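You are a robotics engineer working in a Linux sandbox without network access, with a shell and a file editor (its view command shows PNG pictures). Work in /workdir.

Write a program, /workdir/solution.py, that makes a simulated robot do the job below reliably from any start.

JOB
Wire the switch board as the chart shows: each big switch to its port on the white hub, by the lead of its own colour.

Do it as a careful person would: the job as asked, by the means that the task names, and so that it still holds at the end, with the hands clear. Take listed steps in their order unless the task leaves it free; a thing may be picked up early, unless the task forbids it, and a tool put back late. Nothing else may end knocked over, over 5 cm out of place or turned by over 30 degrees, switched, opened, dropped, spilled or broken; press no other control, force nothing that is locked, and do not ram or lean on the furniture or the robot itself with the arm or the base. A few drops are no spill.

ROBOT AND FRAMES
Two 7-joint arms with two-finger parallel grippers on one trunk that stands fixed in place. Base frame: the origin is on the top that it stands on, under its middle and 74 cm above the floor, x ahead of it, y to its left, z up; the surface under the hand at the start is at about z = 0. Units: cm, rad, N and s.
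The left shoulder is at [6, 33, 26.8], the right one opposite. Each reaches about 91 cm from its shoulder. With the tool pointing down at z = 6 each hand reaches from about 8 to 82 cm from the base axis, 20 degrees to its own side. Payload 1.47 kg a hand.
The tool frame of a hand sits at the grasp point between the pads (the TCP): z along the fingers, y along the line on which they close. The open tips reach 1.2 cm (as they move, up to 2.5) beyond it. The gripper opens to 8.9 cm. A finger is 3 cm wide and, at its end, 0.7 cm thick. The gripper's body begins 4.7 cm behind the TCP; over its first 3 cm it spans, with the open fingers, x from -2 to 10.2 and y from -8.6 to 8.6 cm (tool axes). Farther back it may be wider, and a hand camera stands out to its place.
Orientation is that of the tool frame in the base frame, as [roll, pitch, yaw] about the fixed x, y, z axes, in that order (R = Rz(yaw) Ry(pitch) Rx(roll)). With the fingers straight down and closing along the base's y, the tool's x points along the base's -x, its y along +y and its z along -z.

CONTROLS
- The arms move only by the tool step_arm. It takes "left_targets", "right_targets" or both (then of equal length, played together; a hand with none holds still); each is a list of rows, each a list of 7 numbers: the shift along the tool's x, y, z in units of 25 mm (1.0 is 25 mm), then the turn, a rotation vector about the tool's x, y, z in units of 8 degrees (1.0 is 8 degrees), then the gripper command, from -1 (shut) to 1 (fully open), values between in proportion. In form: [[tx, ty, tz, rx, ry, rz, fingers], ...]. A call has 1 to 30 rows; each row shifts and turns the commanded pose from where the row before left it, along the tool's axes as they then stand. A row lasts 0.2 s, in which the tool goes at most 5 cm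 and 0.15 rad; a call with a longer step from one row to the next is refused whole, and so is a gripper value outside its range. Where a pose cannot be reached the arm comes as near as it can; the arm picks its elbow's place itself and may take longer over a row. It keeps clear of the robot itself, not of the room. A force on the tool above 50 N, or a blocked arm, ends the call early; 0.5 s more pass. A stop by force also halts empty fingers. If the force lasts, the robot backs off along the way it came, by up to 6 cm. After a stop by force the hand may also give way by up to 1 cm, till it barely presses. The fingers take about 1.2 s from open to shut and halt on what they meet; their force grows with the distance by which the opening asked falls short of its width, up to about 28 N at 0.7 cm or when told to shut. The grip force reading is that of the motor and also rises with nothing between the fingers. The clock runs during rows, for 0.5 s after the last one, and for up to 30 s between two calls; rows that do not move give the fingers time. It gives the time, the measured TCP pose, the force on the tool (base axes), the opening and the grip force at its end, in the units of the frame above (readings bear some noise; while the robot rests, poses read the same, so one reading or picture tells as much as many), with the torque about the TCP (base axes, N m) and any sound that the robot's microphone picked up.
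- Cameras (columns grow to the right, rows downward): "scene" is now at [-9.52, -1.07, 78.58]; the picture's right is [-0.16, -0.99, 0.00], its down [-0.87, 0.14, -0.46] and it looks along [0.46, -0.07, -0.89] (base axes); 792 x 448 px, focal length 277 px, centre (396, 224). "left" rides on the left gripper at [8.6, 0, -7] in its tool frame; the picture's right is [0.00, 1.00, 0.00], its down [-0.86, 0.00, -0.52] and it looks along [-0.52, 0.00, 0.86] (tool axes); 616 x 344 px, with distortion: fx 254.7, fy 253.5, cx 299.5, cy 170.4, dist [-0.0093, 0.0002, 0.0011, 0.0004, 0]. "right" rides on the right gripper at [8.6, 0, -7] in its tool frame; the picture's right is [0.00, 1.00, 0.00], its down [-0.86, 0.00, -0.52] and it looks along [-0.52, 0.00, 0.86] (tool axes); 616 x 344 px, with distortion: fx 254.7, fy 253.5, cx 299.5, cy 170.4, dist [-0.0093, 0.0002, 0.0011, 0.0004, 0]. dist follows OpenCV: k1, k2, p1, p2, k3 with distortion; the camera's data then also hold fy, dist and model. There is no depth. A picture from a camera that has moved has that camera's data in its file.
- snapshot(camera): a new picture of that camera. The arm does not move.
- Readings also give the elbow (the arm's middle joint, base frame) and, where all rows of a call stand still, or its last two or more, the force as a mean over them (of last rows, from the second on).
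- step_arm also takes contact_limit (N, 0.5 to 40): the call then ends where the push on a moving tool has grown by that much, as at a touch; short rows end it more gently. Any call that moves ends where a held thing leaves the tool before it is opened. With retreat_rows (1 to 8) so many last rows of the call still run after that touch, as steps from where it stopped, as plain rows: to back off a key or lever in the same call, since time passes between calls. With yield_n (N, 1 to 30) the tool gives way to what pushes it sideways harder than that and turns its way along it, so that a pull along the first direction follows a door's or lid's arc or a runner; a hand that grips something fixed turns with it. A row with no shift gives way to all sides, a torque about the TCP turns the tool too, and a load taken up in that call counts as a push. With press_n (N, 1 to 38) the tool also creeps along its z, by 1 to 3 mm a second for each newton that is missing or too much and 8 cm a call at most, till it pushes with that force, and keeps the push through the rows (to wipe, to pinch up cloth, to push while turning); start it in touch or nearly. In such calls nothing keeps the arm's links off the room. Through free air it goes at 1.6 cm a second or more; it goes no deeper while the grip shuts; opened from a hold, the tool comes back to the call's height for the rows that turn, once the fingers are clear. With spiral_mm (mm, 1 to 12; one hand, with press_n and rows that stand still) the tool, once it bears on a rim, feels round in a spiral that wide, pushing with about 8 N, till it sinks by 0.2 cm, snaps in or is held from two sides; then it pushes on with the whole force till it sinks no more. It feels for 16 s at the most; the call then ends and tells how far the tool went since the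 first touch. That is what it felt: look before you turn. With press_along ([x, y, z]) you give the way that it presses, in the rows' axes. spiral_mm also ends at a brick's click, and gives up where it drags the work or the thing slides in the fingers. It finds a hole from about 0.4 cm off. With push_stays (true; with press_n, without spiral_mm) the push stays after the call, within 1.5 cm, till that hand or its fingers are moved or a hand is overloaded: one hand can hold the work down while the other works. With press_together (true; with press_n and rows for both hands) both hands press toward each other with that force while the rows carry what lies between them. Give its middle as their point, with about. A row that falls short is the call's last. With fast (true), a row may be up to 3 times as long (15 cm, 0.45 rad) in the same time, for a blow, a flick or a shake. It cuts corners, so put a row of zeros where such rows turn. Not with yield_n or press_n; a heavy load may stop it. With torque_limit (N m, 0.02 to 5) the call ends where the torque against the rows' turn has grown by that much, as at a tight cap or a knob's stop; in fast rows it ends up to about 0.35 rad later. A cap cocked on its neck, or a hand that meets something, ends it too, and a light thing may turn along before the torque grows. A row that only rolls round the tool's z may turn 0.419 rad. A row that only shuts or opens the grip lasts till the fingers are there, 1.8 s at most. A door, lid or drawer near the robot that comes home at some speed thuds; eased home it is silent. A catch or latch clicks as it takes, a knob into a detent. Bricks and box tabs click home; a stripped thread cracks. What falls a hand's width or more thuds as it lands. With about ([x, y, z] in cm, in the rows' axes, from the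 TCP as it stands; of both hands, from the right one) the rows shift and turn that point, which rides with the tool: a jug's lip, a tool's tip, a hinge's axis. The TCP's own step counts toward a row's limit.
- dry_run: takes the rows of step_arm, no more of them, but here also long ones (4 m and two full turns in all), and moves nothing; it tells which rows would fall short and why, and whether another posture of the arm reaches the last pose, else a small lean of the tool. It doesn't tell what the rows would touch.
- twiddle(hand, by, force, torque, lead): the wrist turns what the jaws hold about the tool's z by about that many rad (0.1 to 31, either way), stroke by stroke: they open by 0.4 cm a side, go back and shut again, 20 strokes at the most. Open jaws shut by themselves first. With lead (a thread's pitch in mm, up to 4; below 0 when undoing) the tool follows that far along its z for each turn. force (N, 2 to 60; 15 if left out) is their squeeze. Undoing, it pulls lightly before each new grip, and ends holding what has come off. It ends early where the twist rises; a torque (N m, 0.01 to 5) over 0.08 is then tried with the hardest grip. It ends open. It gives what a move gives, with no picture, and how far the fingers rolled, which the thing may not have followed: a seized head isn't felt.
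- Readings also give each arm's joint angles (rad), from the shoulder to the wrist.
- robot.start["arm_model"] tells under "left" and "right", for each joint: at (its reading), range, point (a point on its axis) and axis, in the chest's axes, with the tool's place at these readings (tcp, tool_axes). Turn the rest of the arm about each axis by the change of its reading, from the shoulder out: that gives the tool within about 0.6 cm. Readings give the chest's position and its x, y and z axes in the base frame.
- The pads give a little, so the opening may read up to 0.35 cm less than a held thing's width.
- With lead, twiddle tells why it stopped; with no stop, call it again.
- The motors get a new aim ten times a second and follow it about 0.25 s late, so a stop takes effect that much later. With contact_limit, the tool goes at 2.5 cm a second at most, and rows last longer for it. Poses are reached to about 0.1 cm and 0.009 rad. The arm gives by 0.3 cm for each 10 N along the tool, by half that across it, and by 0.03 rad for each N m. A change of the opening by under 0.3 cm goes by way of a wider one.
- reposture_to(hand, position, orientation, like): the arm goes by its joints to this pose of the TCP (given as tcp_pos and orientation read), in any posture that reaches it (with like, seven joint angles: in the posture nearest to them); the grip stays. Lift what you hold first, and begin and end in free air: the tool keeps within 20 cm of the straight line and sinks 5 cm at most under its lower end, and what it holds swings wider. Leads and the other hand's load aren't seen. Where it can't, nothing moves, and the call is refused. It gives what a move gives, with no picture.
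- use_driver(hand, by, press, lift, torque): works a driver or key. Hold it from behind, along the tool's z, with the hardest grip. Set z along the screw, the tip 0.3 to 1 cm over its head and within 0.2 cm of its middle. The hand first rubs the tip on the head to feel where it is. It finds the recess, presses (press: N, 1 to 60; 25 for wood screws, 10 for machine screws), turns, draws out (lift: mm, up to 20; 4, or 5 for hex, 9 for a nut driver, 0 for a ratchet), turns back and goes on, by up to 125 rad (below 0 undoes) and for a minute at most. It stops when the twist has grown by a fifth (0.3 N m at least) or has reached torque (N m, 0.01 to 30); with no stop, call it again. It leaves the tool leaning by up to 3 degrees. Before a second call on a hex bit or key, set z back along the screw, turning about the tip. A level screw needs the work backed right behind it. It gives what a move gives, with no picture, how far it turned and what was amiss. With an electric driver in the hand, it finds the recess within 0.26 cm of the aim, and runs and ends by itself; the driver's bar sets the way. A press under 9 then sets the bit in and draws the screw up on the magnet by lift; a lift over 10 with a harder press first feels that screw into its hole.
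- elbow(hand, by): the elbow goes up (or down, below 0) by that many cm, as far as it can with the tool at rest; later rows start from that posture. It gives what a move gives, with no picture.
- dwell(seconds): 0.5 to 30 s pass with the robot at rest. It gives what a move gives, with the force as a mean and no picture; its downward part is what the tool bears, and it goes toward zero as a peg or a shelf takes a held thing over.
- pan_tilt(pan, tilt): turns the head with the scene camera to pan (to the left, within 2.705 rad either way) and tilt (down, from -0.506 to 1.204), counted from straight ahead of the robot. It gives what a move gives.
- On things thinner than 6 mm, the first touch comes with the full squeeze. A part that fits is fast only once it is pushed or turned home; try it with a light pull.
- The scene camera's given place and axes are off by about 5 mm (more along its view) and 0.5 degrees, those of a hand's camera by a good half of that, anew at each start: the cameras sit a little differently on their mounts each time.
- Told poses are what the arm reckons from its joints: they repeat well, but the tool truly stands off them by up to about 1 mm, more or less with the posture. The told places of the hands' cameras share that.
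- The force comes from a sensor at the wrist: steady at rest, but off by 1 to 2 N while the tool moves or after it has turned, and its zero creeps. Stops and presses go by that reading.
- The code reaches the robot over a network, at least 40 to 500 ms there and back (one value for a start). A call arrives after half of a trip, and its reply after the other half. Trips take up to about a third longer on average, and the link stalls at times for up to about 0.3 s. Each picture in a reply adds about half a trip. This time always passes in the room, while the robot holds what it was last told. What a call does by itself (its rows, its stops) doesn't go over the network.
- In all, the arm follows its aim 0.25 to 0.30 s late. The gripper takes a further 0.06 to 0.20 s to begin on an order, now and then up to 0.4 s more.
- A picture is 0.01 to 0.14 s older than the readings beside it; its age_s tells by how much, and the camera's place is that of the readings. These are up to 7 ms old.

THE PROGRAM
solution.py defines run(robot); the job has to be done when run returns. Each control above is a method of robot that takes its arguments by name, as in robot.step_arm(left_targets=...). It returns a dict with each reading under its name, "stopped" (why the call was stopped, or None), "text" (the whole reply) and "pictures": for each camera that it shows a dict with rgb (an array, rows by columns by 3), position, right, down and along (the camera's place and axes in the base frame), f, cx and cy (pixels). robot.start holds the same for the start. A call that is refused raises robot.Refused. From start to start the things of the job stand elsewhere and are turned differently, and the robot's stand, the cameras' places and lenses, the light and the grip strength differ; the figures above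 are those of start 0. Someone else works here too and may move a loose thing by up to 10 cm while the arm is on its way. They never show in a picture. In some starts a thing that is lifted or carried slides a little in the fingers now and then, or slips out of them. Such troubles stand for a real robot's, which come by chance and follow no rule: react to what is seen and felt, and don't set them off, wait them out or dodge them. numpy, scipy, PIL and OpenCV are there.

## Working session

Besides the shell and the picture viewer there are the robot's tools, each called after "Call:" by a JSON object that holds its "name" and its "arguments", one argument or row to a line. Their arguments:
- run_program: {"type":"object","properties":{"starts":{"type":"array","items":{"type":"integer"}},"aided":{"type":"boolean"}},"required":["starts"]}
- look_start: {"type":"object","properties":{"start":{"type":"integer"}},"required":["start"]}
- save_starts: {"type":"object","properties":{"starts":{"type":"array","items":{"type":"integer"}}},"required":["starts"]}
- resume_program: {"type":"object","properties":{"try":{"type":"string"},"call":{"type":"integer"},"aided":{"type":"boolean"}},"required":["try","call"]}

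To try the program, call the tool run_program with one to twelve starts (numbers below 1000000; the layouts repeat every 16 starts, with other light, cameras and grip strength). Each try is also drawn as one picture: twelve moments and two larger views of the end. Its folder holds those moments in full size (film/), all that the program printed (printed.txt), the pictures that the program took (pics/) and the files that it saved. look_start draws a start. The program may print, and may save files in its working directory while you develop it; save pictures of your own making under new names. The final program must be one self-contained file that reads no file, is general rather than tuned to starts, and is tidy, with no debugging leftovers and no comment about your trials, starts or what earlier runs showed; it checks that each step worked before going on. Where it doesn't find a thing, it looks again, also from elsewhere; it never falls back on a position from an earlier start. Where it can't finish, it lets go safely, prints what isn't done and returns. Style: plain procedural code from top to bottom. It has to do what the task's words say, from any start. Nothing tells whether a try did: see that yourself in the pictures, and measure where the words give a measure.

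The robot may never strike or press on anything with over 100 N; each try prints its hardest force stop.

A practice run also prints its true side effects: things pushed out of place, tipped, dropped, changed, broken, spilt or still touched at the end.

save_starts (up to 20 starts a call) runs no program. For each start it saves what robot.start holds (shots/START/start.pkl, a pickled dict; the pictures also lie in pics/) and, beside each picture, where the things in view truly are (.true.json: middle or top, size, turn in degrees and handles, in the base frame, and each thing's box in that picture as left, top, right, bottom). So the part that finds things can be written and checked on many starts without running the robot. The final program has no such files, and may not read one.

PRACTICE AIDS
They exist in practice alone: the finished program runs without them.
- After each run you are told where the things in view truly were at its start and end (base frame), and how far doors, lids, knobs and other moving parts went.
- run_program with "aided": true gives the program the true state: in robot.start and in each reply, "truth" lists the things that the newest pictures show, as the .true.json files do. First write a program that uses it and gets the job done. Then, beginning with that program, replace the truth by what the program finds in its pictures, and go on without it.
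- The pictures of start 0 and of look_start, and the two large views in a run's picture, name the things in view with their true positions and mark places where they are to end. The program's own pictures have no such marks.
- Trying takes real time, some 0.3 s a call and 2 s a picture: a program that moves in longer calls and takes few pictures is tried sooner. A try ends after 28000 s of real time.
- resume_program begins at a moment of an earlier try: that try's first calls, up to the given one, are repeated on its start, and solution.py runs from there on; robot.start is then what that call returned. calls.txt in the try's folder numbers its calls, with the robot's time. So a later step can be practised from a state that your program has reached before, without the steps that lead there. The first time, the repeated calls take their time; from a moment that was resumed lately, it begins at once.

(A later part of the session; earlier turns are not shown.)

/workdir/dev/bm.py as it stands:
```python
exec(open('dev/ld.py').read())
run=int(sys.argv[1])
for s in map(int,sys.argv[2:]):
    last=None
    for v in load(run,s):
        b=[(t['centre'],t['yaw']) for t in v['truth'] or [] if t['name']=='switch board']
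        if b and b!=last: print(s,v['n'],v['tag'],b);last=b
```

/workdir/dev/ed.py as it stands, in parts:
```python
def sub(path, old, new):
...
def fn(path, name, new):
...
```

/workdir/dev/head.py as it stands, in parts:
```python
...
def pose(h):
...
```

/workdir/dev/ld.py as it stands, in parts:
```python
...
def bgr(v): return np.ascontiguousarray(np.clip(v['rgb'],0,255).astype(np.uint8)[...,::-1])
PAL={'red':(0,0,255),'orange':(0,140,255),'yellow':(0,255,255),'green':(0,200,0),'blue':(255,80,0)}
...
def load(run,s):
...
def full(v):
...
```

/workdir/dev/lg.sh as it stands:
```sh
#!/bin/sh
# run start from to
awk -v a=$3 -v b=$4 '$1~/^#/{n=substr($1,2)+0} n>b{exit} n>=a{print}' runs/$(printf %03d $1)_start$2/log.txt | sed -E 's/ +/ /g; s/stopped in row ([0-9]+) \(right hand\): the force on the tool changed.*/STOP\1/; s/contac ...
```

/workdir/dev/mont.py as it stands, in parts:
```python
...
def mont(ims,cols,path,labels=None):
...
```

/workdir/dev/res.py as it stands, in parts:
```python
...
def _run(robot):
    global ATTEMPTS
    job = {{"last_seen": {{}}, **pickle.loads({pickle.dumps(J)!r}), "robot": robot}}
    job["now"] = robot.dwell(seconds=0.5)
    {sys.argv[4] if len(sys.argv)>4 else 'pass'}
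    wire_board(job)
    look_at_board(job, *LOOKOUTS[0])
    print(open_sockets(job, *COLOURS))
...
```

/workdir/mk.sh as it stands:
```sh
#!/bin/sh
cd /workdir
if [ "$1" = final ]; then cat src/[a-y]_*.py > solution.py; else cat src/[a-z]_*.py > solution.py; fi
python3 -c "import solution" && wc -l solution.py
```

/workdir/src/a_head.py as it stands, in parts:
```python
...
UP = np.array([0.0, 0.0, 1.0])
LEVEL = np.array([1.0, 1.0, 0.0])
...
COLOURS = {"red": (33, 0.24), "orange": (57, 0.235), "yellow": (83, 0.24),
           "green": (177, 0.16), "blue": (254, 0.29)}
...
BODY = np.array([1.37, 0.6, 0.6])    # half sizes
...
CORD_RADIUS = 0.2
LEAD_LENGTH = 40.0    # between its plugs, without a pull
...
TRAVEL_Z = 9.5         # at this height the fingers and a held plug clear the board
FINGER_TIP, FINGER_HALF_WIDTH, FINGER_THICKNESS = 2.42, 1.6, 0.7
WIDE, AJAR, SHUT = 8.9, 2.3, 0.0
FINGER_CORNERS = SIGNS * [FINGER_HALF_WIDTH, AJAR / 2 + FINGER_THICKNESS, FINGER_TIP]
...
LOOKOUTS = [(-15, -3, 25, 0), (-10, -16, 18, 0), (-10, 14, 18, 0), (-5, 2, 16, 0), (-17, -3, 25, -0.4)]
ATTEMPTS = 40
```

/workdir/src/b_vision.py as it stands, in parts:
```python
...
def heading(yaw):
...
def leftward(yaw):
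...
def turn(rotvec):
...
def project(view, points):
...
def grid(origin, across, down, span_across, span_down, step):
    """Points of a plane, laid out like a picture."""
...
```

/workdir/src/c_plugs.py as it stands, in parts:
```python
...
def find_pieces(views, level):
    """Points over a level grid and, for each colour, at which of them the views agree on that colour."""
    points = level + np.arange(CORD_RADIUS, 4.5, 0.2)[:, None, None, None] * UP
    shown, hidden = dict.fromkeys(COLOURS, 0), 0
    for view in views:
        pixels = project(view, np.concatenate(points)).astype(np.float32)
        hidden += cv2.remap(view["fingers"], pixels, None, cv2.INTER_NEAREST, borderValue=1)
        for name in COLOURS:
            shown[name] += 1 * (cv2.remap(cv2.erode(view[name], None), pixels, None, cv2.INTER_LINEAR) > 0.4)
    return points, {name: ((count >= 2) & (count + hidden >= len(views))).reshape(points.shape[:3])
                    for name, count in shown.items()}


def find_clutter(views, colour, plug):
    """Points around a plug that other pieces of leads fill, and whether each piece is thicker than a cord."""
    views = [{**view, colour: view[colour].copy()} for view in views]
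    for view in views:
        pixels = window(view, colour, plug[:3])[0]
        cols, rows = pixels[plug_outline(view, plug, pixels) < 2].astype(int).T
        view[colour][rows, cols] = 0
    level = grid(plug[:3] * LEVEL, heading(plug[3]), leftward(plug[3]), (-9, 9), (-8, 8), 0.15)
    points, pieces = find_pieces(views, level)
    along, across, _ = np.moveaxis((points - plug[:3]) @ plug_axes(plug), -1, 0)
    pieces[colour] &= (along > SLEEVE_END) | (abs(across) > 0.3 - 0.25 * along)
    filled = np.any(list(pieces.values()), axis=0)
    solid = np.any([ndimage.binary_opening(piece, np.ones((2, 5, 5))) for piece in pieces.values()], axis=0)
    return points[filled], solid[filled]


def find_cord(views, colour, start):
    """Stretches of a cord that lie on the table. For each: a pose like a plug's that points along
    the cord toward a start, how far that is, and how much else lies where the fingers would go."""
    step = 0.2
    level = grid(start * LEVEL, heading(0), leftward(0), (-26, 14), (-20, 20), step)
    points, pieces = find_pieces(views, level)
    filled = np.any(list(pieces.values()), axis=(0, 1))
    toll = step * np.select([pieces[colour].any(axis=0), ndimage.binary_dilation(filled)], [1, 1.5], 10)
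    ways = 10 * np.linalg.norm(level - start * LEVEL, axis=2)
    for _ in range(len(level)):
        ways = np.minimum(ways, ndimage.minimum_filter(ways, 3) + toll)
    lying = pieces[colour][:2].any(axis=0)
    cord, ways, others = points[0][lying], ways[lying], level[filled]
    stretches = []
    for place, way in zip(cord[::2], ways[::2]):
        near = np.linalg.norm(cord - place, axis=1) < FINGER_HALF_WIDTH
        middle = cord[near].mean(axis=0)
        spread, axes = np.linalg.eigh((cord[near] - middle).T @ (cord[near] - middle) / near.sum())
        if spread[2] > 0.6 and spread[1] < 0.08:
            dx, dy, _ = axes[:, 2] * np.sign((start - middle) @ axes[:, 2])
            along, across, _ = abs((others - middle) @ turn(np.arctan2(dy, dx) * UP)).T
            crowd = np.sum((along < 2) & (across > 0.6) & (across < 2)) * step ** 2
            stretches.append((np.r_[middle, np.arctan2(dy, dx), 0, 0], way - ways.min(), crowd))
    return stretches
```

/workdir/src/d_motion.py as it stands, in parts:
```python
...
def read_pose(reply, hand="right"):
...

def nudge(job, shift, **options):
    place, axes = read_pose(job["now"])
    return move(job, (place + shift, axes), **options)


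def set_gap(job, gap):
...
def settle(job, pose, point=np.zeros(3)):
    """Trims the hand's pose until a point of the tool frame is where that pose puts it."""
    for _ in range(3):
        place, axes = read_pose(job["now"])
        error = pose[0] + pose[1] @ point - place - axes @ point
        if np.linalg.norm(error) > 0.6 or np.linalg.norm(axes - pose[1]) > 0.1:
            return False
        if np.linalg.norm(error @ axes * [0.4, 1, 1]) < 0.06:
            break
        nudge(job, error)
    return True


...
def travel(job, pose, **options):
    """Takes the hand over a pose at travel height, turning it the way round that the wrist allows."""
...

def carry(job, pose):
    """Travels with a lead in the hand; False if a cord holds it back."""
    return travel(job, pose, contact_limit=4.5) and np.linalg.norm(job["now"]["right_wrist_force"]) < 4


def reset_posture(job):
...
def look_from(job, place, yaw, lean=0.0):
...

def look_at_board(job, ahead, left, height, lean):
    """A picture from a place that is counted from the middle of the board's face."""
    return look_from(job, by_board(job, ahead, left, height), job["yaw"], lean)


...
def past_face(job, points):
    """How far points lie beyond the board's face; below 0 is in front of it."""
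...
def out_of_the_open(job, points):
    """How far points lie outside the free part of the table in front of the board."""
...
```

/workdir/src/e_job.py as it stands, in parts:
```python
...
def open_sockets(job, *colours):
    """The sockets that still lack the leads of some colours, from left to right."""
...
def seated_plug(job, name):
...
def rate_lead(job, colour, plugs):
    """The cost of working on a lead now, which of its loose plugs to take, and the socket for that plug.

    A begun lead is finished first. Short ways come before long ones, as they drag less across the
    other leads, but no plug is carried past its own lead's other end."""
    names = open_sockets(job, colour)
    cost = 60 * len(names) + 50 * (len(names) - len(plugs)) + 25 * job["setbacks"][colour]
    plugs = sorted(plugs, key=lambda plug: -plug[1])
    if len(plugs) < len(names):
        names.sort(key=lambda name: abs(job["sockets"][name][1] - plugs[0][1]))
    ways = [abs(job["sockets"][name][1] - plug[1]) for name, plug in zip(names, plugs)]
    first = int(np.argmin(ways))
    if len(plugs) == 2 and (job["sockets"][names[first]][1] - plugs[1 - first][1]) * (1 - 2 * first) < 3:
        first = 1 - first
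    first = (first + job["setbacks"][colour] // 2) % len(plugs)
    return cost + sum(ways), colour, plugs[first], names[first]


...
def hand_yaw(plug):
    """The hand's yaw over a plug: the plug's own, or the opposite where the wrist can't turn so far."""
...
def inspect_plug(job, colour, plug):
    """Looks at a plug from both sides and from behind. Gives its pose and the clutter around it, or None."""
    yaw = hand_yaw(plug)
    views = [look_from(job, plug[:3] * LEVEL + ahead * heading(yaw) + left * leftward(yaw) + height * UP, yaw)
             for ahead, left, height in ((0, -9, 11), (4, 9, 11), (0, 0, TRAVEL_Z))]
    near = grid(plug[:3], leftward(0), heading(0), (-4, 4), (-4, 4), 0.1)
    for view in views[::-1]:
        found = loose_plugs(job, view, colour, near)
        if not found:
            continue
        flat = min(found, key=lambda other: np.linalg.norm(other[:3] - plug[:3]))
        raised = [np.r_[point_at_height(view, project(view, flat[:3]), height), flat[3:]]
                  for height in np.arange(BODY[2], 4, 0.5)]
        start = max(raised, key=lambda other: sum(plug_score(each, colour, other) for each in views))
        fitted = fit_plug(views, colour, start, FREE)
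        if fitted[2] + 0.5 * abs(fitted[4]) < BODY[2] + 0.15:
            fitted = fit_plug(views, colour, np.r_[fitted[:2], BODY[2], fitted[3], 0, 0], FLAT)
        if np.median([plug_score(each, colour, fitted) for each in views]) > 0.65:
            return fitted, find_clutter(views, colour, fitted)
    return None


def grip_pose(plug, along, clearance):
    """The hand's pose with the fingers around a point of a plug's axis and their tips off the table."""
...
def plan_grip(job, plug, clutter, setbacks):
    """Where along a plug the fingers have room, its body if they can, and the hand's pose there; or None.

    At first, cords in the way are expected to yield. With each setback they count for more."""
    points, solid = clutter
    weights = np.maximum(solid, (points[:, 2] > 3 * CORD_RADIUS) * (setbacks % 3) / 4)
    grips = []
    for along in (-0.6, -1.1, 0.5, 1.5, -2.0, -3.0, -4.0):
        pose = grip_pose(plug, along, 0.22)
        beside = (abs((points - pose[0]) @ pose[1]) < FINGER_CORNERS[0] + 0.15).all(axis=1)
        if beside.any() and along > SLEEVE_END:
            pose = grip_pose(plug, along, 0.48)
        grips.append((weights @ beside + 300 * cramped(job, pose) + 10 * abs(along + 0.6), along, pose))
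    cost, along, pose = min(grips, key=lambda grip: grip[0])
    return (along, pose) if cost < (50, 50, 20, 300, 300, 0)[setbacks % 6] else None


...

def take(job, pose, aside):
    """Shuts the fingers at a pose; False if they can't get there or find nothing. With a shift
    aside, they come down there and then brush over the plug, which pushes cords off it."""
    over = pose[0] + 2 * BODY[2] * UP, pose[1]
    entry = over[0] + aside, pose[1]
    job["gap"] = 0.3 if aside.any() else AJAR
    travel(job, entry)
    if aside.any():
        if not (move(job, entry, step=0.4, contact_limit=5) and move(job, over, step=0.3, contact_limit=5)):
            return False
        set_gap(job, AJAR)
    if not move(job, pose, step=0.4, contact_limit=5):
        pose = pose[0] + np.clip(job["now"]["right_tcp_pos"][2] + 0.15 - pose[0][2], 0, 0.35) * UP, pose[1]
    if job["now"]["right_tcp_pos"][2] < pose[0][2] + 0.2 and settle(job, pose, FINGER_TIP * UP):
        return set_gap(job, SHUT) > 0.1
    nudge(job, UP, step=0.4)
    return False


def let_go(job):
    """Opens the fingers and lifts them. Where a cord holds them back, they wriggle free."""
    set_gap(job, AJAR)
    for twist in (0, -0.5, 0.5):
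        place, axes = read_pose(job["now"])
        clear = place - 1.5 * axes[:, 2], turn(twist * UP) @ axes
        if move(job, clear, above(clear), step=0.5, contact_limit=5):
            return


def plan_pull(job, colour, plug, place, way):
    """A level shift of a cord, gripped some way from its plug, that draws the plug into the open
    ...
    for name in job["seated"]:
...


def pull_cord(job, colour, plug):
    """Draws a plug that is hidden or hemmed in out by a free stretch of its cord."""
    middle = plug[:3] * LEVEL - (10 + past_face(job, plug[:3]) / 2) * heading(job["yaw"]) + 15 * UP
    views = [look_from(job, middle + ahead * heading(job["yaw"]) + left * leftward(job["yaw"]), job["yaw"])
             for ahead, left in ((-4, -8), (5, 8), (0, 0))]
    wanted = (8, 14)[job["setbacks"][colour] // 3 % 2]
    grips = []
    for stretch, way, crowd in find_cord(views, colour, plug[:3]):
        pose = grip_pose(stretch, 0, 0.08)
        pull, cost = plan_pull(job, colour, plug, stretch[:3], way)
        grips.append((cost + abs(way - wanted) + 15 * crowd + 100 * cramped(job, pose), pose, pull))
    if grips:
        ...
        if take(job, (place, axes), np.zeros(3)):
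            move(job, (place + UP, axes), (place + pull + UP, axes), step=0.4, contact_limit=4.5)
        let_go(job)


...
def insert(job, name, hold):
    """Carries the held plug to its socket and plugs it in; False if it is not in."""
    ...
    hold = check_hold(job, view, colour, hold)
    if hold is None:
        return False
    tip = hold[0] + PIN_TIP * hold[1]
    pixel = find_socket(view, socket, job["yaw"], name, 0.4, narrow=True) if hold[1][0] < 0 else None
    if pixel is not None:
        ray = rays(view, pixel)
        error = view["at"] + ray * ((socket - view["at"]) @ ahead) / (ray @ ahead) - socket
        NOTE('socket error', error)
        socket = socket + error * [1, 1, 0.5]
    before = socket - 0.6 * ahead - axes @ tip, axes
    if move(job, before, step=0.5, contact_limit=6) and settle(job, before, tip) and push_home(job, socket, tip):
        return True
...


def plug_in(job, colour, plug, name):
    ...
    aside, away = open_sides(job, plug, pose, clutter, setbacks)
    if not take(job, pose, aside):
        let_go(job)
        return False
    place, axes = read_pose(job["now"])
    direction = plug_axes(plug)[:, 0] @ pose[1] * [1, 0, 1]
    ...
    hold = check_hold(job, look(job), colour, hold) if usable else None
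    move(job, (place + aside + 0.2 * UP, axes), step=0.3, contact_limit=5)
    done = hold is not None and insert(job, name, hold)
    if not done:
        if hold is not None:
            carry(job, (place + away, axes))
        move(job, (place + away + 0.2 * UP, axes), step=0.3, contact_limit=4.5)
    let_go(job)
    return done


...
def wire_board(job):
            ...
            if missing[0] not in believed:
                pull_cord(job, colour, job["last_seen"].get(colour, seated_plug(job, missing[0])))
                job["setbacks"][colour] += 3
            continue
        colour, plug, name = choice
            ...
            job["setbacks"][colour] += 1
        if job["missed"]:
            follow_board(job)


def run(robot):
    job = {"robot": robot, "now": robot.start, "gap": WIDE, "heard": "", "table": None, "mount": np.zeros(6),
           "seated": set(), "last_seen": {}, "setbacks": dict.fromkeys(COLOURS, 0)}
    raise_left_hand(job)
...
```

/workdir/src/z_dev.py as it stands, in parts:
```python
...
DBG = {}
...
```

View /workdir/v/a.png

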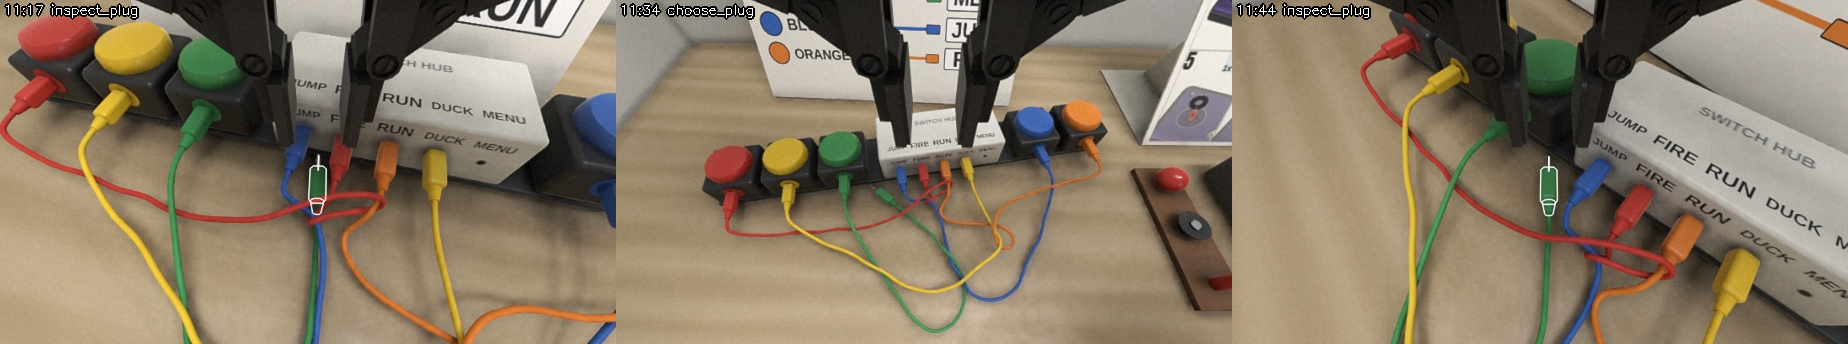

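```bash
cd /workdir && dev/lg.sh 16 11 50 56 110 | grep -E "take|#"; dev/lg.sh 16 11 74 80 110 | grep -E "take|#"; cat > dev/t18.py <<'E'
exec(open('dev/ld.py').read())
import re
run,s=map(int,sys.argv[1:3]);V=[v for v in load(run,s) if v['tag']=='pull_cord'];ims=[]
A=re.findall(r'> pull_cord +(\w+) \[(.*?)\]',open(f'runs/{run:03d}_start{s}/log.txt').read())
for k in map(int,sys.argv[3:]):
    vs=[full(v) for v in V[3*k:3*k+3]];it=iter(vs);look_from=lambda *a:next(it);col=A[k][0];pl=np.array(A[k][1].split(),float)
    im=cv2.resize(bgr(vs[2]),None,fx=1.5,fy=1.5);P=lambda *p:(project(vs[2],np.array(p)*LEVEL+.2*UP)*1.5).astype(int).tolist()
    for st,way,cr in find_cord(vs,col,pl[:3])[::2]: cv2.circle(im,P(st[:3])[0],1,(255,255,255) if cr<.1 else (0,0,0))
    take=lambda *a:True;let_go=lambda j:0
    def move(j,*p,**k): cv2.arrowedLine(im,*P(p[0][0],p[-1][0]),(255,0,255),2);print([q[0] for q in p])
    ease=move;t=time.time();pull_cord(vs[2]['job'],col,pl);print(time.time()-t)
    ims.append(np.ascontiguousarray(im[::-1,::-1][100:,150:750]))
mont(ims,3,'v/a.png',['']*len(ims))
E
python3 dev/t18.py 16 11 0 1 2
```

```text
 #51 t 1025.80 [17.05 -2.39 9.51] R[ 1.01 -0. 0. ] F [-0.3 0.2 0. ] gap 2.27 j7 -2.39 {}
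 #52 t 1030.20 [17.08 -2.37 2.53] R[ 1. 0. -0.] F [ 0. -0.2 0.3] gap 2.27 j7 -2.40 {cl:5}
 #53 t 1031.10 [17.06 -2.33 2.51] R[ 1. 0. -0.] F [-1. -2.9 5.9] gap 2.27 j7 -2.40 {}
 #54 t 1032.90 [17.08 -2.33 2.51] R[ 1.01 0. -0. ] F [0.5 0. 0.4] gap 0.29 j7 -2.40 {}
 < take True 
 #55 t 1036.50 [20.1 0.68 3.41] R[ 1. 0. -0.] F [-0.9 -0.5 -0.9] gap 0.26 j7 -2.46 {cl:4.50}
 #56 t 1038.10 [20.1 0.71 3.42] R[ 1. 0. -0.] F [-0.5 -0.3 -0.5] gap 2.24 j7 -2.46 {}
 #74 t 1071.70 [17.86 -4.21 9.59] R[-1.52 -0. -0. ] F [-0.5 0.6 -0.3] gap 2.24 j7 -0.17 {}
 #75 t 1076.00 [17.78 -4.15 2.56] R[-1.52 -0. 0.01] F [-0.6 0.2 -0.1] gap 2.24 j7 -0.33 {cl:5}
 #76 t 1077.00 [17.79 -4.15 2.58] R[-1.52 -0. 0.01] F [-0.6 0.2 -0.3] gap 2.24 j7 -0.33 {}
 #77 t 1078.00 [17.81 -4.11 2.54] R[-1.52 -0. 0.01] F [-0.4 -0.1 1.8] gap 2.24 j7 -0.33 {}
 #78 t 1079.60 [17.78 -4.22 2.47] R[-1.52 -0. 0. ] F [-1.1 -0.9 3.1] gap 0.32 j7 -0.34 {}
 < take True 
 #79 t 1085.80 [24.66 1.79 3.48] R[-1.52 -0. 0. ] F [-0.4 -0.3 -0.3] gap 0.29 j7 -0.76 {cl:4.50}
 #80 t 1087.10 [24.65 1.79 3.48] R[-1.52 -0. 0. ] F [-0.5 -0.3 0. ] gap 2.27 j7 -0.76 {}
[array([17.16, -2.09,  3.5 ]), array([19.16, -1.09,  3.5 ])]
0.789212703704834
[array([17.788, -3.981,  3.5  ]), array([24.788,  2.019,  3.5  ])]
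0.5518641471862793
[array([21.127,  6.092,  3.5  ]), array([12.127, 13.092,  3.5  ])]
0.5893521308898926
```

View /workdir/v/a.png

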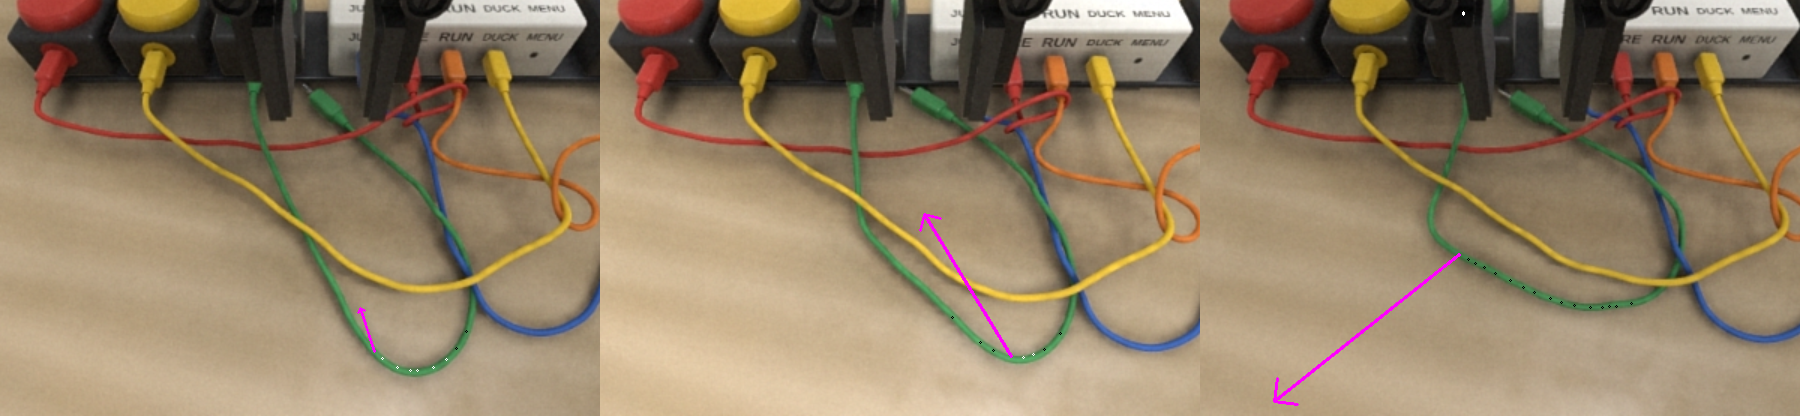

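```bash
cd /workdir && cat > /tmp/e5.py <<'E'
exec(open('dev/ed.py').read())
fn('c','find_cord','''
def find_cord(views, colour, start):
    """Straight stretches of a cord that lie low. For each: a pose like a plug's that points toward
    a start, about how far that is along the cord, and how much else lies where the fingers would go."""
    step = 0.2
    level = grid(start * LEVEL, heading(0), leftward(0), (-26, 14), (-20, 20), step)
    points, pieces = find_pieces(views, level)
    filled = np.any(list(pieces.values()), axis=(0, 1))
    toll = step * np.where(ndimage.binary_dilation(filled), 1.6 - 0.5 * pieces[colour].any(axis=0), 6)
    ways = 6 * np.maximum(np.linalg.norm(level - start * LEVEL, axis=2) - 3, 0)
    for _ in range(len(level)):
        ways = np.minimum(ways, ndimage.minimum_filter(ways, 3) + toll)
    low = np.nonzero(pieces[colour] & (points[..., 2] < 1.5))
    cord, ways, others = points[low], ways[low[1:]], level[filled]
    stretches = []
    for place, way in zip(cord[::9], ways[::9]):
        near = cord[np.linalg.norm(cord - place, axis=1) < FINGER_HALF_WIDTH]
        middle = near.mean(axis=0)
        spread, axes = np.linalg.eigh(np.cov(near[:, :2].T, bias=True))
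        if spread[1] > 0.5 and spread[0] < 0.1:
            yaw = np.arctan2(*axes[::-1, 1] * np.sign((start - middle)[:2] @ axes[:, 1]))
            along, across, _ = abs((others - middle) @ turn(yaw * UP)).T
            crowd = np.sum((along < 1.8) & (across > 0.6) & (across < 1.9)) * step ** 2
            stretches.append((np.r_[middle[:2], CORD_RADIUS, yaw, 0, 0], way - ways.min() + 3, crowd))
    return stretches
''')
fn('e','plan_pull','''
def plan_pull(job, colour, plug, place):
    """A level shift of a cord, gripped at a place, that draws its plug into the open without
    tugging at the lead's other end; and how poor that shift is."""
    shifts = grid(np.zeros(3), heading(0), leftward(0), (-14, 14), (-14, 14), 1.0).reshape(-1, 3)
    length = np.linalg.norm(place - plug[:3])
    spans = np.linalg.norm(place + shifts - plug[:3], axis=1)
    drawn = np.maximum(spans - length, 0)
    ends = plug[:3] + (place + shifts - plug[:3]) * (drawn / spans)[:, None]
    cost = 1.5 * abs(drawn - 8) + 0.2 * np.linalg.norm(shifts, axis=1)
    cost += out_of_the_open(job, ends) + out_of_the_open(job, place + shifts)
    for name in job["seated"]:
        if job["wiring"][name] == colour:
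            rest = place - seated_plug(job, name)[:3]
            longest = max(np.linalg.norm(rest), LEAD_LENGTH - 1.1 * length)
            cost += 5 * np.maximum(np.linalg.norm(rest + shifts, axis=1) - longest, 0)
    return shifts[np.argmin(cost)], cost.min()
''')
sub('e','plan_pull(job, colour, plug, stretch[:3], way)','plan_pull(job, colour, plug, stretch[:3])')
sub('e','grip_pose(stretch, 0, 0.08)','grip_pose(stretch, 0, 0.1)')
sub('e','''    wanted = (8, 14)[job["setbacks"][colour] // 3 % 2]
''','''    wanted, caution = ((8, 8), (12, 25), (6, 3))[job["pulls"] % 3]
    job["pulls"] += 1
''')
sub('e','15 * crowd','caution * crowd')
sub('e','"last_seen": {}, ','"last_seen": {}, "pulls": 0, ')
sub('e','''                job["setbacks"][colour] += 3
''','')
sub('e','move(job, (place + UP, axes), (place + pull + UP, axes), step=0.4, contact_limit=4.5)','ease(job, (place + UP, axes), (place + pull + UP, axes))')
fn('d','carry','''
def carry(job, pose):
    """Travels with a lead in the hand; False if a cord holds it back."""
    return travel(job, pose, contact_limit=max(GENTLE - load(job), 2)) and load(job) < GENTLE
''')
sub('d','''def nudge(''','''def load(job):
    return np.linalg.norm(job["now"]["right_wrist_force"])


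def ease(job, *poses):
    """Moves slowly, and only while little pushes or pulls at the hand; False if it was stopped."""
    return move(job, *poses, step=0.35, contact_limit=max(GENTLE - load(job), 2))


def nudge(''')
sub('a','ATTEMPTS = 40','ATTEMPTS = 50')
sub('a','WIDE, AJAR','GENTLE = 5.5           # a force that neither unplugs a lead nor drags the board\nWIDE, AJAR')
sub('d','''        if np.linalg.norm(error @ axes * [0.4, 1, 1]) < 0.06:''','''        if np.linalg.norm(error @ axes * [0.4, 1, 1]) < 0.06 or load(job) > 3:''')
fn('e','take','''
def take(job, pose, aside):
    """Shuts the fingers at a pose; False if they can't get there, find nothing or are caught. With
    a shift aside, they come down there and then brush over the plug, which pushes cords off it."""
    over = pose[0] + 2 * BODY[2] * UP, pose[1]
    entry = over[0] + aside, pose[1]
    job["gap"] = 0.3 if aside.any() else AJAR
    travel(job, entry)
    if aside.any():
        if not (ease(job, entry) and ease(job, over)):
            return False
        set_gap(job, AJAR)
    if ease(job, pose):
        settle(job, pose, FINGER_TIP * UP)
    place, axes = read_pose(job["now"])
    if np.linalg.norm(place - pose[0]) > 0.35 or np.linalg.norm(axes - pose[1]) > 0.1:
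        return False
    return set_gap(job, SHUT) > 0.1
''')
sub('e','''    move(job, (place + aside + 0.2 * UP, axes), step=0.3, contact_limit=5)
    done = hold is not None and insert(job, name, hold)
    if not done:
        if hold is not None:
            carry(job, (place + away, axes))
        move(job, (place + away + 0.2 * UP, axes), step=0.3, contact_limit=4.5)
    let_go(job)
    return done
''','''    if hold is None:
        drag(job, aside, away)
        return False
    if not drag(job, aside):
        return False
    if insert(job, name, hold):
        return True
    carry(job, (place + away, axes))
    ease(job, (place + away + 0.3 * UP, axes))
    return False
''')
sub('e','''    if not take(job, pose, aside):
        let_go(job)
        return False
''','''    if not take(job, pose, aside):
        return False
''')
sub('e','''            ease(job, (place + UP, axes), (place + pull + UP, axes))
        let_go(job)
''','''            drag(job, pull + UP)
''')
sub('e','''def let_go(job):''','''def drag(job, *shifts):
    """Takes what the fingers hold just off the table and through some shifts; False if it is caught fast."""
    nudge(job, 0.3 * UP)
    place, axes = read_pose(job["now"])
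    if load(job) < GENTLE and np.any(shifts):
        ease(job, *[(place + shift, axes) for shift in shifts])
    return load(job) < GENTLE


def let_go(job):''')
sub('e','''        if job["missed"]:
''','''        let_go(job)
        if job["missed"]:
''')
sub('e','''seated_plug(job, missing[0])))
''','''seated_plug(job, missing[0])))
                let_go(job)
''')
sub('e','''    weights = np.maximum(solid, (points[:, 2] > 3 * CORD_RADIUS) * (setbacks % 3) / 4)
''','''    stubborn = setbacks % 3 + 2 * (past_face(job, points) > -7)
    weights = np.maximum(solid, (points[:, 2] > 3 * CORD_RADIUS) * stubborn / 8)
''')
sub('e','At first, cords in the way are expected to yield. With each setback they count for more.','Cords in the way are expected to yield, but less so near the board and after each setback.')
sub('e','(50, 50, 20, 300, 300, 0)','(50, 50, 20, 150, 150, 0)')
sub('e','''    A begun lead is finished first. Short ways come before long ones, as they drag less across the
    other leads, but no plug is carried past its own lead's other end."""
    names = open_sockets(job, colour)
    cost = 60 * len(names) + 50 * (len(names) - len(plugs)) + 25 * job["setbacks"][colour]
''','''    A begun lead is finished first; then come those before the hub, where all cords will cross.
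    The plug with the shorter way goes first, unless it would pass its own lead's other end."""
    names = open_sockets(job, colour)
    cost = 60 * len(names) + 30 * (len(names) - len(plugs)) + 2 * job["setbacks"][colour] ** 2
    cost += np.mean([abs(plug[1] - job["sockets"][len(COLOURS) // 2][1]) for plug in plugs])
''')
sub('e','return cost + sum(ways), colour','return cost, colour')
s=open('dev/res.py').read().replace('"last_seen": {{}},','"last_seen": {{}}, "pulls": 0,');open('dev/res.py','w').write(s)
s=open('dev/t18.py').read().replace("ease=move;","take=lambda j,p,a:DBG.update(p=p[0]) or True;drag=lambda j,s:move(j,(DBG['p'],),(DBG['p']+s,));vs[2]['job']['pulls']=max(vs[2]['job'].get('pulls',0),0);").replace("V=[v for v in load(","V=[v for v in ldv(");open('dev/t18.py','w').write(s)
E
python3 /tmp/e5.py; sed -i 's/\bload(job)/strain(job)/g' src/*.py; sed -i 's/ldv(/load(/' dev/t18.py; ./mk.sh; python3 dev/t18.py 16 11 0 1 2
```

```text
1267 solution.py
[array([27.845, -2.356,  2.52 ]), array([23.845, -9.356,  3.52 ])]
0.5543379783630371
[array([28.27 , -3.657,  2.52 ]), array([19.27 , -5.657,  3.52 ])]
0.6725583076477051
[array([21.22 ,  6.505,  2.52 ]), array([13.22 ,  7.505,  3.52 ])]
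0.5638246536254883
```

View /workdir/v/a.png

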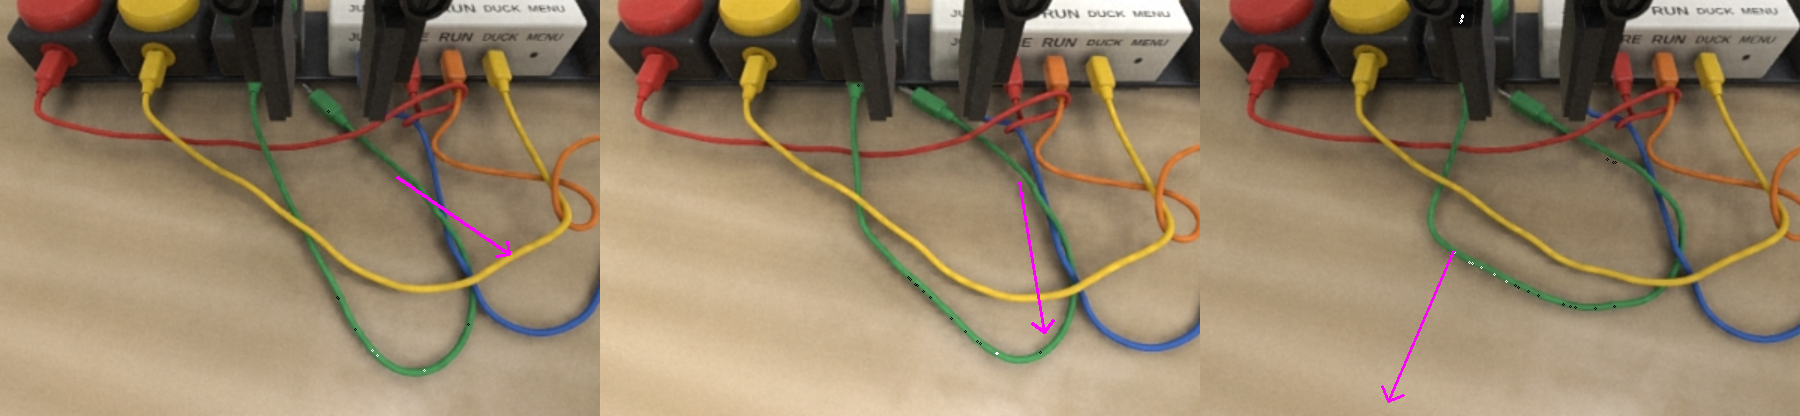

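```bash
cd /workdir && cat > dev/t19.py <<'E'
exec(open('dev/ld.py').read())
V=[v for v in load(16,11) if v['tag']=='pull_cord'];vs=[full(v) for v in V[6:9]]
level=grid(np.array([32.5,3.8,0]),heading(0),leftward(0),(-26,14),(-20,20),.2)
ims=[]
for er in (1,0):
    if not er: cv2.erode=lambda a,b:a
    P,pc=find_pieces(vs,level)
    for sl in (slice(0,7),slice(0,99)):
        ims.append(cv2.resize(sum(pc[c][sl].any(0)[...,None]*np.array(PAL[c]) for c in PAL).clip(0,255).astype(np.uint8).transpose(1,0,2)[::-1,::-1][40:170,50:180].copy(),None,fx=3,fy=3,interpolation=0))
mont(ims,4,'v/a.png',['']*4)
E
python3 dev/t19.py
```

```text
(no output)
```

View /workdir/v/a.png

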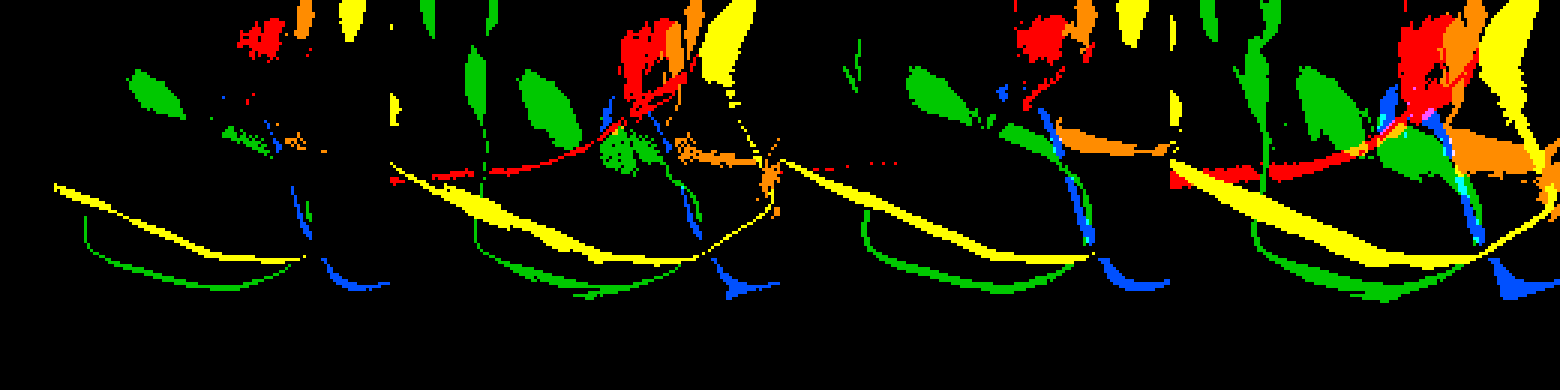

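```bash
cd /workdir && cat > /tmp/e6.py <<'E'
exec(open('dev/ed.py').read())
sub('c','cv2.remap(cv2.erode(view[name], None), pixels','cv2.remap(view[name], pixels')
sub('c','[{**view, colour: view[colour].copy()} for view in views]','[dict(view, **{name: cv2.erode(view[name], None) for name in COLOURS}) for view in views]')
sub('c','np.where(ndimage.binary_dilation(filled), 1.6 - 0.5 * pieces[colour].any(axis=0), 6)','np.select([pieces[colour].any(axis=0), ndimage.binary_dilation(filled)], [1, 3], 6)')
sub('c','cord[::9], ways[::9]','cord[::15], ways[::15]')
sub('c','(across > 0.6) & (across < 1.9)','(across > 0.5) & (across < 1.8)')
sub('d','''def look_at_board(''','''def look_around(job, place, yaw):
    """Three pictures of what lies under a place: from its right, from its left and from behind."""
    beside = [place + 5 * heading(yaw) + left * leftward(yaw) + UP for left in (-8, 8)]
    return [look_from(job, side, yaw, -0.35) for side in beside] + [look_from(job, place, yaw)]


def look_at_board(''')
sub('e','''    yaw = hand_yaw(plug)
    views = [look_from(job, plug[:3] * LEVEL + ahead * heading(yaw) + left * leftward(yaw) + height * UP, yaw)
             for ahead, left, height in ((0, -9, 11), (4, 9, 11), (0, 0, TRAVEL_Z))]
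''','''    views = look_around(job, plug[:3] * LEVEL + TRAVEL_Z * UP, hand_yaw(plug))
''')
sub('e','''Looks at a plug from both sides and from behind.''','Looks at a plug from close by.')
sub('e','''    middle = plug[:3] * LEVEL - (10 + past_face(job, plug[:3]) / 2) * heading(job["yaw"]) + 15 * UP
    views = [look_from(job, middle + ahead * heading(job["yaw"]) + left * leftward(job["yaw"]), job["yaw"])
             for ahead, left in ((-4, -8), (5, 8), (0, 0))]
''','''    behind = plug[:3] * LEVEL - (13 + past_face(job, plug[:3]) / 2) * heading(job["yaw"])
    views = look_around(job, behind + 14 * UP, job["yaw"])
''')
E
python3 /tmp/e6.py; python3 dev/res.py 14 11 490 'ATTEMPTS=6; job["last_seen"]["green"]=np.array([34.8,.15,.6,.3,0,0])'
```

```text
1270 solution.py
```

Call:
{"name": "resume_program", "arguments": {
  "try": "014_start11",
  "call": 490,
  "aided": true
}}

```text
start 11: the program ran to its end; ended at 1218 s after 183 calls; force stops 0; side effects: none; picture: runs/017_start11/film.png
truly, at the start (base frame, cm): yellow lead middle [17.6, 22.0, 0.3]; yellow plug middle [28.9, 26.9, 0.6], turned 100.0 degrees; yellow plug middle [29.9, 21.5, 0.6], turned 100.0 degrees; red lead middle [19.5, 13.7, 0.3]; red plug middle [31.7, 14.6, 0.6], turned 81.0 degrees; red plug middle [30.9, 9.1, 0.6], turned 81.0 degrees; orange lead middle [24.5, -4.1, 0.3]; orange plug middle [33.1, 4.7, 0.6], turned 123.0 degrees; orange plug middle [36.0, 0.0, 0.6], turned 123.0 degrees; green lead middle [21.4, -15.6, 0.4]; green plug middle [31.5, -8.5, 0.6], turned 112.0 degrees; green plug middle [33.4, -13.4, 0.6], turned 113.0 degrees; blue lead middle [22.0, -18.1, 0.3]; blue plug middle [34.4, -18.5, 0.6], turned 77.0 degrees; blue plug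 middle [32.8, -23.7, 0.6], turned 79.0 degrees; wiring chart middle [59.0, 4.0, 14.0], turned -92.0 degrees
truly, at the end (base frame, cm): yellow lead middle [11.2, -0.6, 3.5]; yellow plug middle [21.5, 13.5, 3.3], turned 87.0 degrees; yellow plug middle [19.8, -9.9, 3.3], turned 86.0 degrees; red lead middle [15.5, 5.1, 2.8]; red plug middle [22.1, 20.5, 3.3], turned 86.0 degrees; orange lead middle [12.6, -14.0, 3.3]; orange plug middle [20.2, -6.9, 3.3], turned 85.0 degrees; orange plug middle [18.7, -28.3, 3.3], turned 86.0 degrees; green lead middle [7.9, 1.4, 1.6]; green plug middle [21.1, 6.6, 3.3], turned 86.0 degrees; green plug middle [2.2, 8.1, 0.6], turned -133.0 degrees; blue lead middle [9.4, -9.8, 1.4]; blue plug middle [20.5, -0.9, 3.3], turned 87.0 degrees; blue plug middle [19.2, -20.9, 3.3], turned 86.0 degrees; switch board middle [25.5, -4.3, 3.1], turned -94.0 degrees; shaft sleeve middle [21.2, -36.5, 2.5], turned 90.0 degrees
[4]
~g~g~g~g~g~ t 1217.4 cpu 19
```

```bash
cd /workdir && python3 dev/bm.py 17 11;  awk '/> pull_cord/{p=1} p{print} /< pull_cord/{p=0}' runs/017_start11/log.txt | grep -A3 "< take" | grep "#" | sed -E 's/ +/ /g; s/stopped in row ([0-9]+) \(right hand\): the force on the tool changed.*/STOP\1/; s/contact_limit/cl/' | cut -c1-120; python3 dev/vw.py f 17:11:$(grep -E "look .* pull_cord" runs/017_start11/log.txt | awk 'NR%3==0{printf "%s,",$2}' | sed 's/,$//')
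```

```text
11 5 choose_plug [([45.1, -0.2, 3.1], -90.0)]
11 34 choose_plug [([38.8, -1.3, 3.1], -85.0)]
11 139 choose_plug [([25.5, -4.3, 3.1], -94.0)]
 #27 t 980.10 [28.62 -0.7 2.82] R[ 0.18 0. -0. ] F [ 0.6 0.5 -0.3] gap 0.38 j7 -1.94 {}
 #28 t 982.00 [27.51 -0.79 3.02] R[ 0.18 -0.01 0. ] F [1.7 0. 0.8] gap 0.38 j7 -1.93 {cl:4.66} STOP6
 #60 t 1029.80 [22.14 -3.13 2.75] R[ 0.4 -0. -0. ] F [-0.5 -0.1 -0.4] gap 0.32 j7 -2.50 {}
 #61 t 1031.50 [21.59 -3.43 3. ] R[ 0.4 -0. -0. ] F [2.4 0.4 0.2] gap 0.32 j7 -2.45 {cl:4.85} STOP5
 #86 t 1071.10 [24.95 -2.1 2.81] R[0.46 0. 0. ] F [ 0.4 -0.5 -0.8] gap 0.32 j7 -2.12 {}
 #87 t 1072.70 [24.59 -2.35 2.89] R[0.46 0. 0. ] F [2.5 0.2 0.8] gap 0.32 j7 -2.15 {cl:4.48} STOP4
 #109 t 1108.20 [23.18 -3.01 2.88] R[ 0.38 -0. -0. ] F [-0.3 -0.2 -0.4] gap 0.29 j7 -1.75 {}
 #110 t 1109.90 [22.77 -3.25 2.99] R[ 0.38 -0. -0. ] F [1.8 0.8 0.1] gap 0.29 j7 -1.74 {cl:4.96} STOP5
 #132 t 1148.00 [21.31 -3.79 2.78] R[ 0.46 -0. -0.01] F [-0.5 -0.4 0.5] gap 0.32 j7 -2.49 {}
 #133 t 1149.70 [20.84 -4.02 3.03] R[ 0.46 -0.01 -0. ] F [2.5 0.5 0.2] gap 0.32 j7 -2.43 {cl:4.69} STOP5
```

View /workdir/v/a.png

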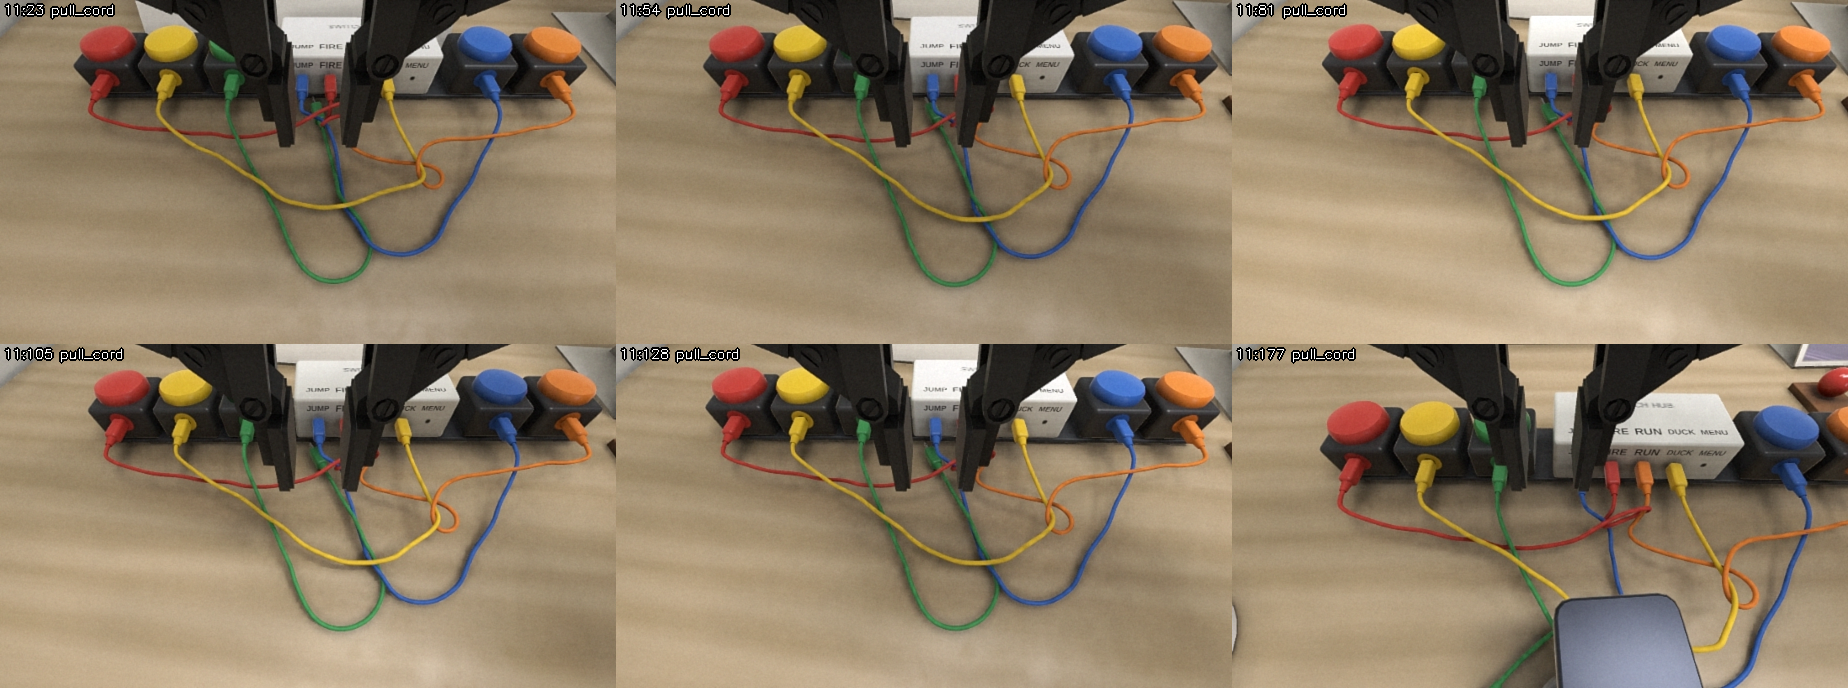

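```bash
cd /workdir && dev/lg.sh 17 11 28 32 120 | grep "#"; dev/lg.sh 17 11 133 137 120 | grep "#"; python3 dev/vw.py f 17:11:34,139,141
```

```text
 #28 t 982.00 [27.51 -0.79 3.02] R[ 0.18 -0.01 0. ] F [1.7 0. 0.8] gap 0.38 j7 -1.93 {cl:4.66} STOP6
 #29 t 983.40 [27.39 -0.89 2.91] R[ 0.18 -0. 0. ] F [-0.1 -0.6 0.2] gap 2.27 j7 -1.94 {}
 #30 t 987.20 [27.5 -0.85 9.54] R[ 0.18 -0. 0.01] F [ 1.4 1.4 -1. ] gap 2.24 j7 -2.10 {cl:5}
 #31 t 989.30 [25.95 -3.17 25.06] R[ 0. 0. -0.] F [ 0.2 0.4 -0.2] gap 2.27 j7 -1.77 {}
 #32 t 990.30 [26.02 -3.19 25.05] R[ 0. 0. -0.] F [ 0.1 0.3 -0.2] gap 2.27 j7 -1.74 {hand:right, position:(26.03, -3.21,
 #133 t 1149.70 [20.84 -4.02 3.03] R[ 0.46 -0.01 -0. ] F [2.5 0.5 0.2] gap 0.32 j7 -2.43 {cl:4.69} STOP5
 #134 t 1151.10 [20.82 -4.1 2.88] R[ 0.46 -0. 0. ] F [ 0.5 0. -0.2] gap 2.30 j7 -2.46 {}
 #135 t 1154.70 [20.83 -4.08 9.51] R[ 0.46 -0. 0. ] F [ 2. 0.9 -1.8] gap 2.27 j7 -2.26 {cl:5}
 #136 t 1156.60 [20.07 -5.95 24.4 ] R[ 0.09 -0.01 -0. ] F [ 3.4 0.9 -11.9] gap 2.24 j7 -1.88 {}
 #137 t 1158.00 [20.15 -6.07 24.45] R[ 0.09 -0.01 -0. ] F [ 2.2 0.9 -11. ] gap 2.24 j7 -1.67 {hand:right, position:(20.1
```

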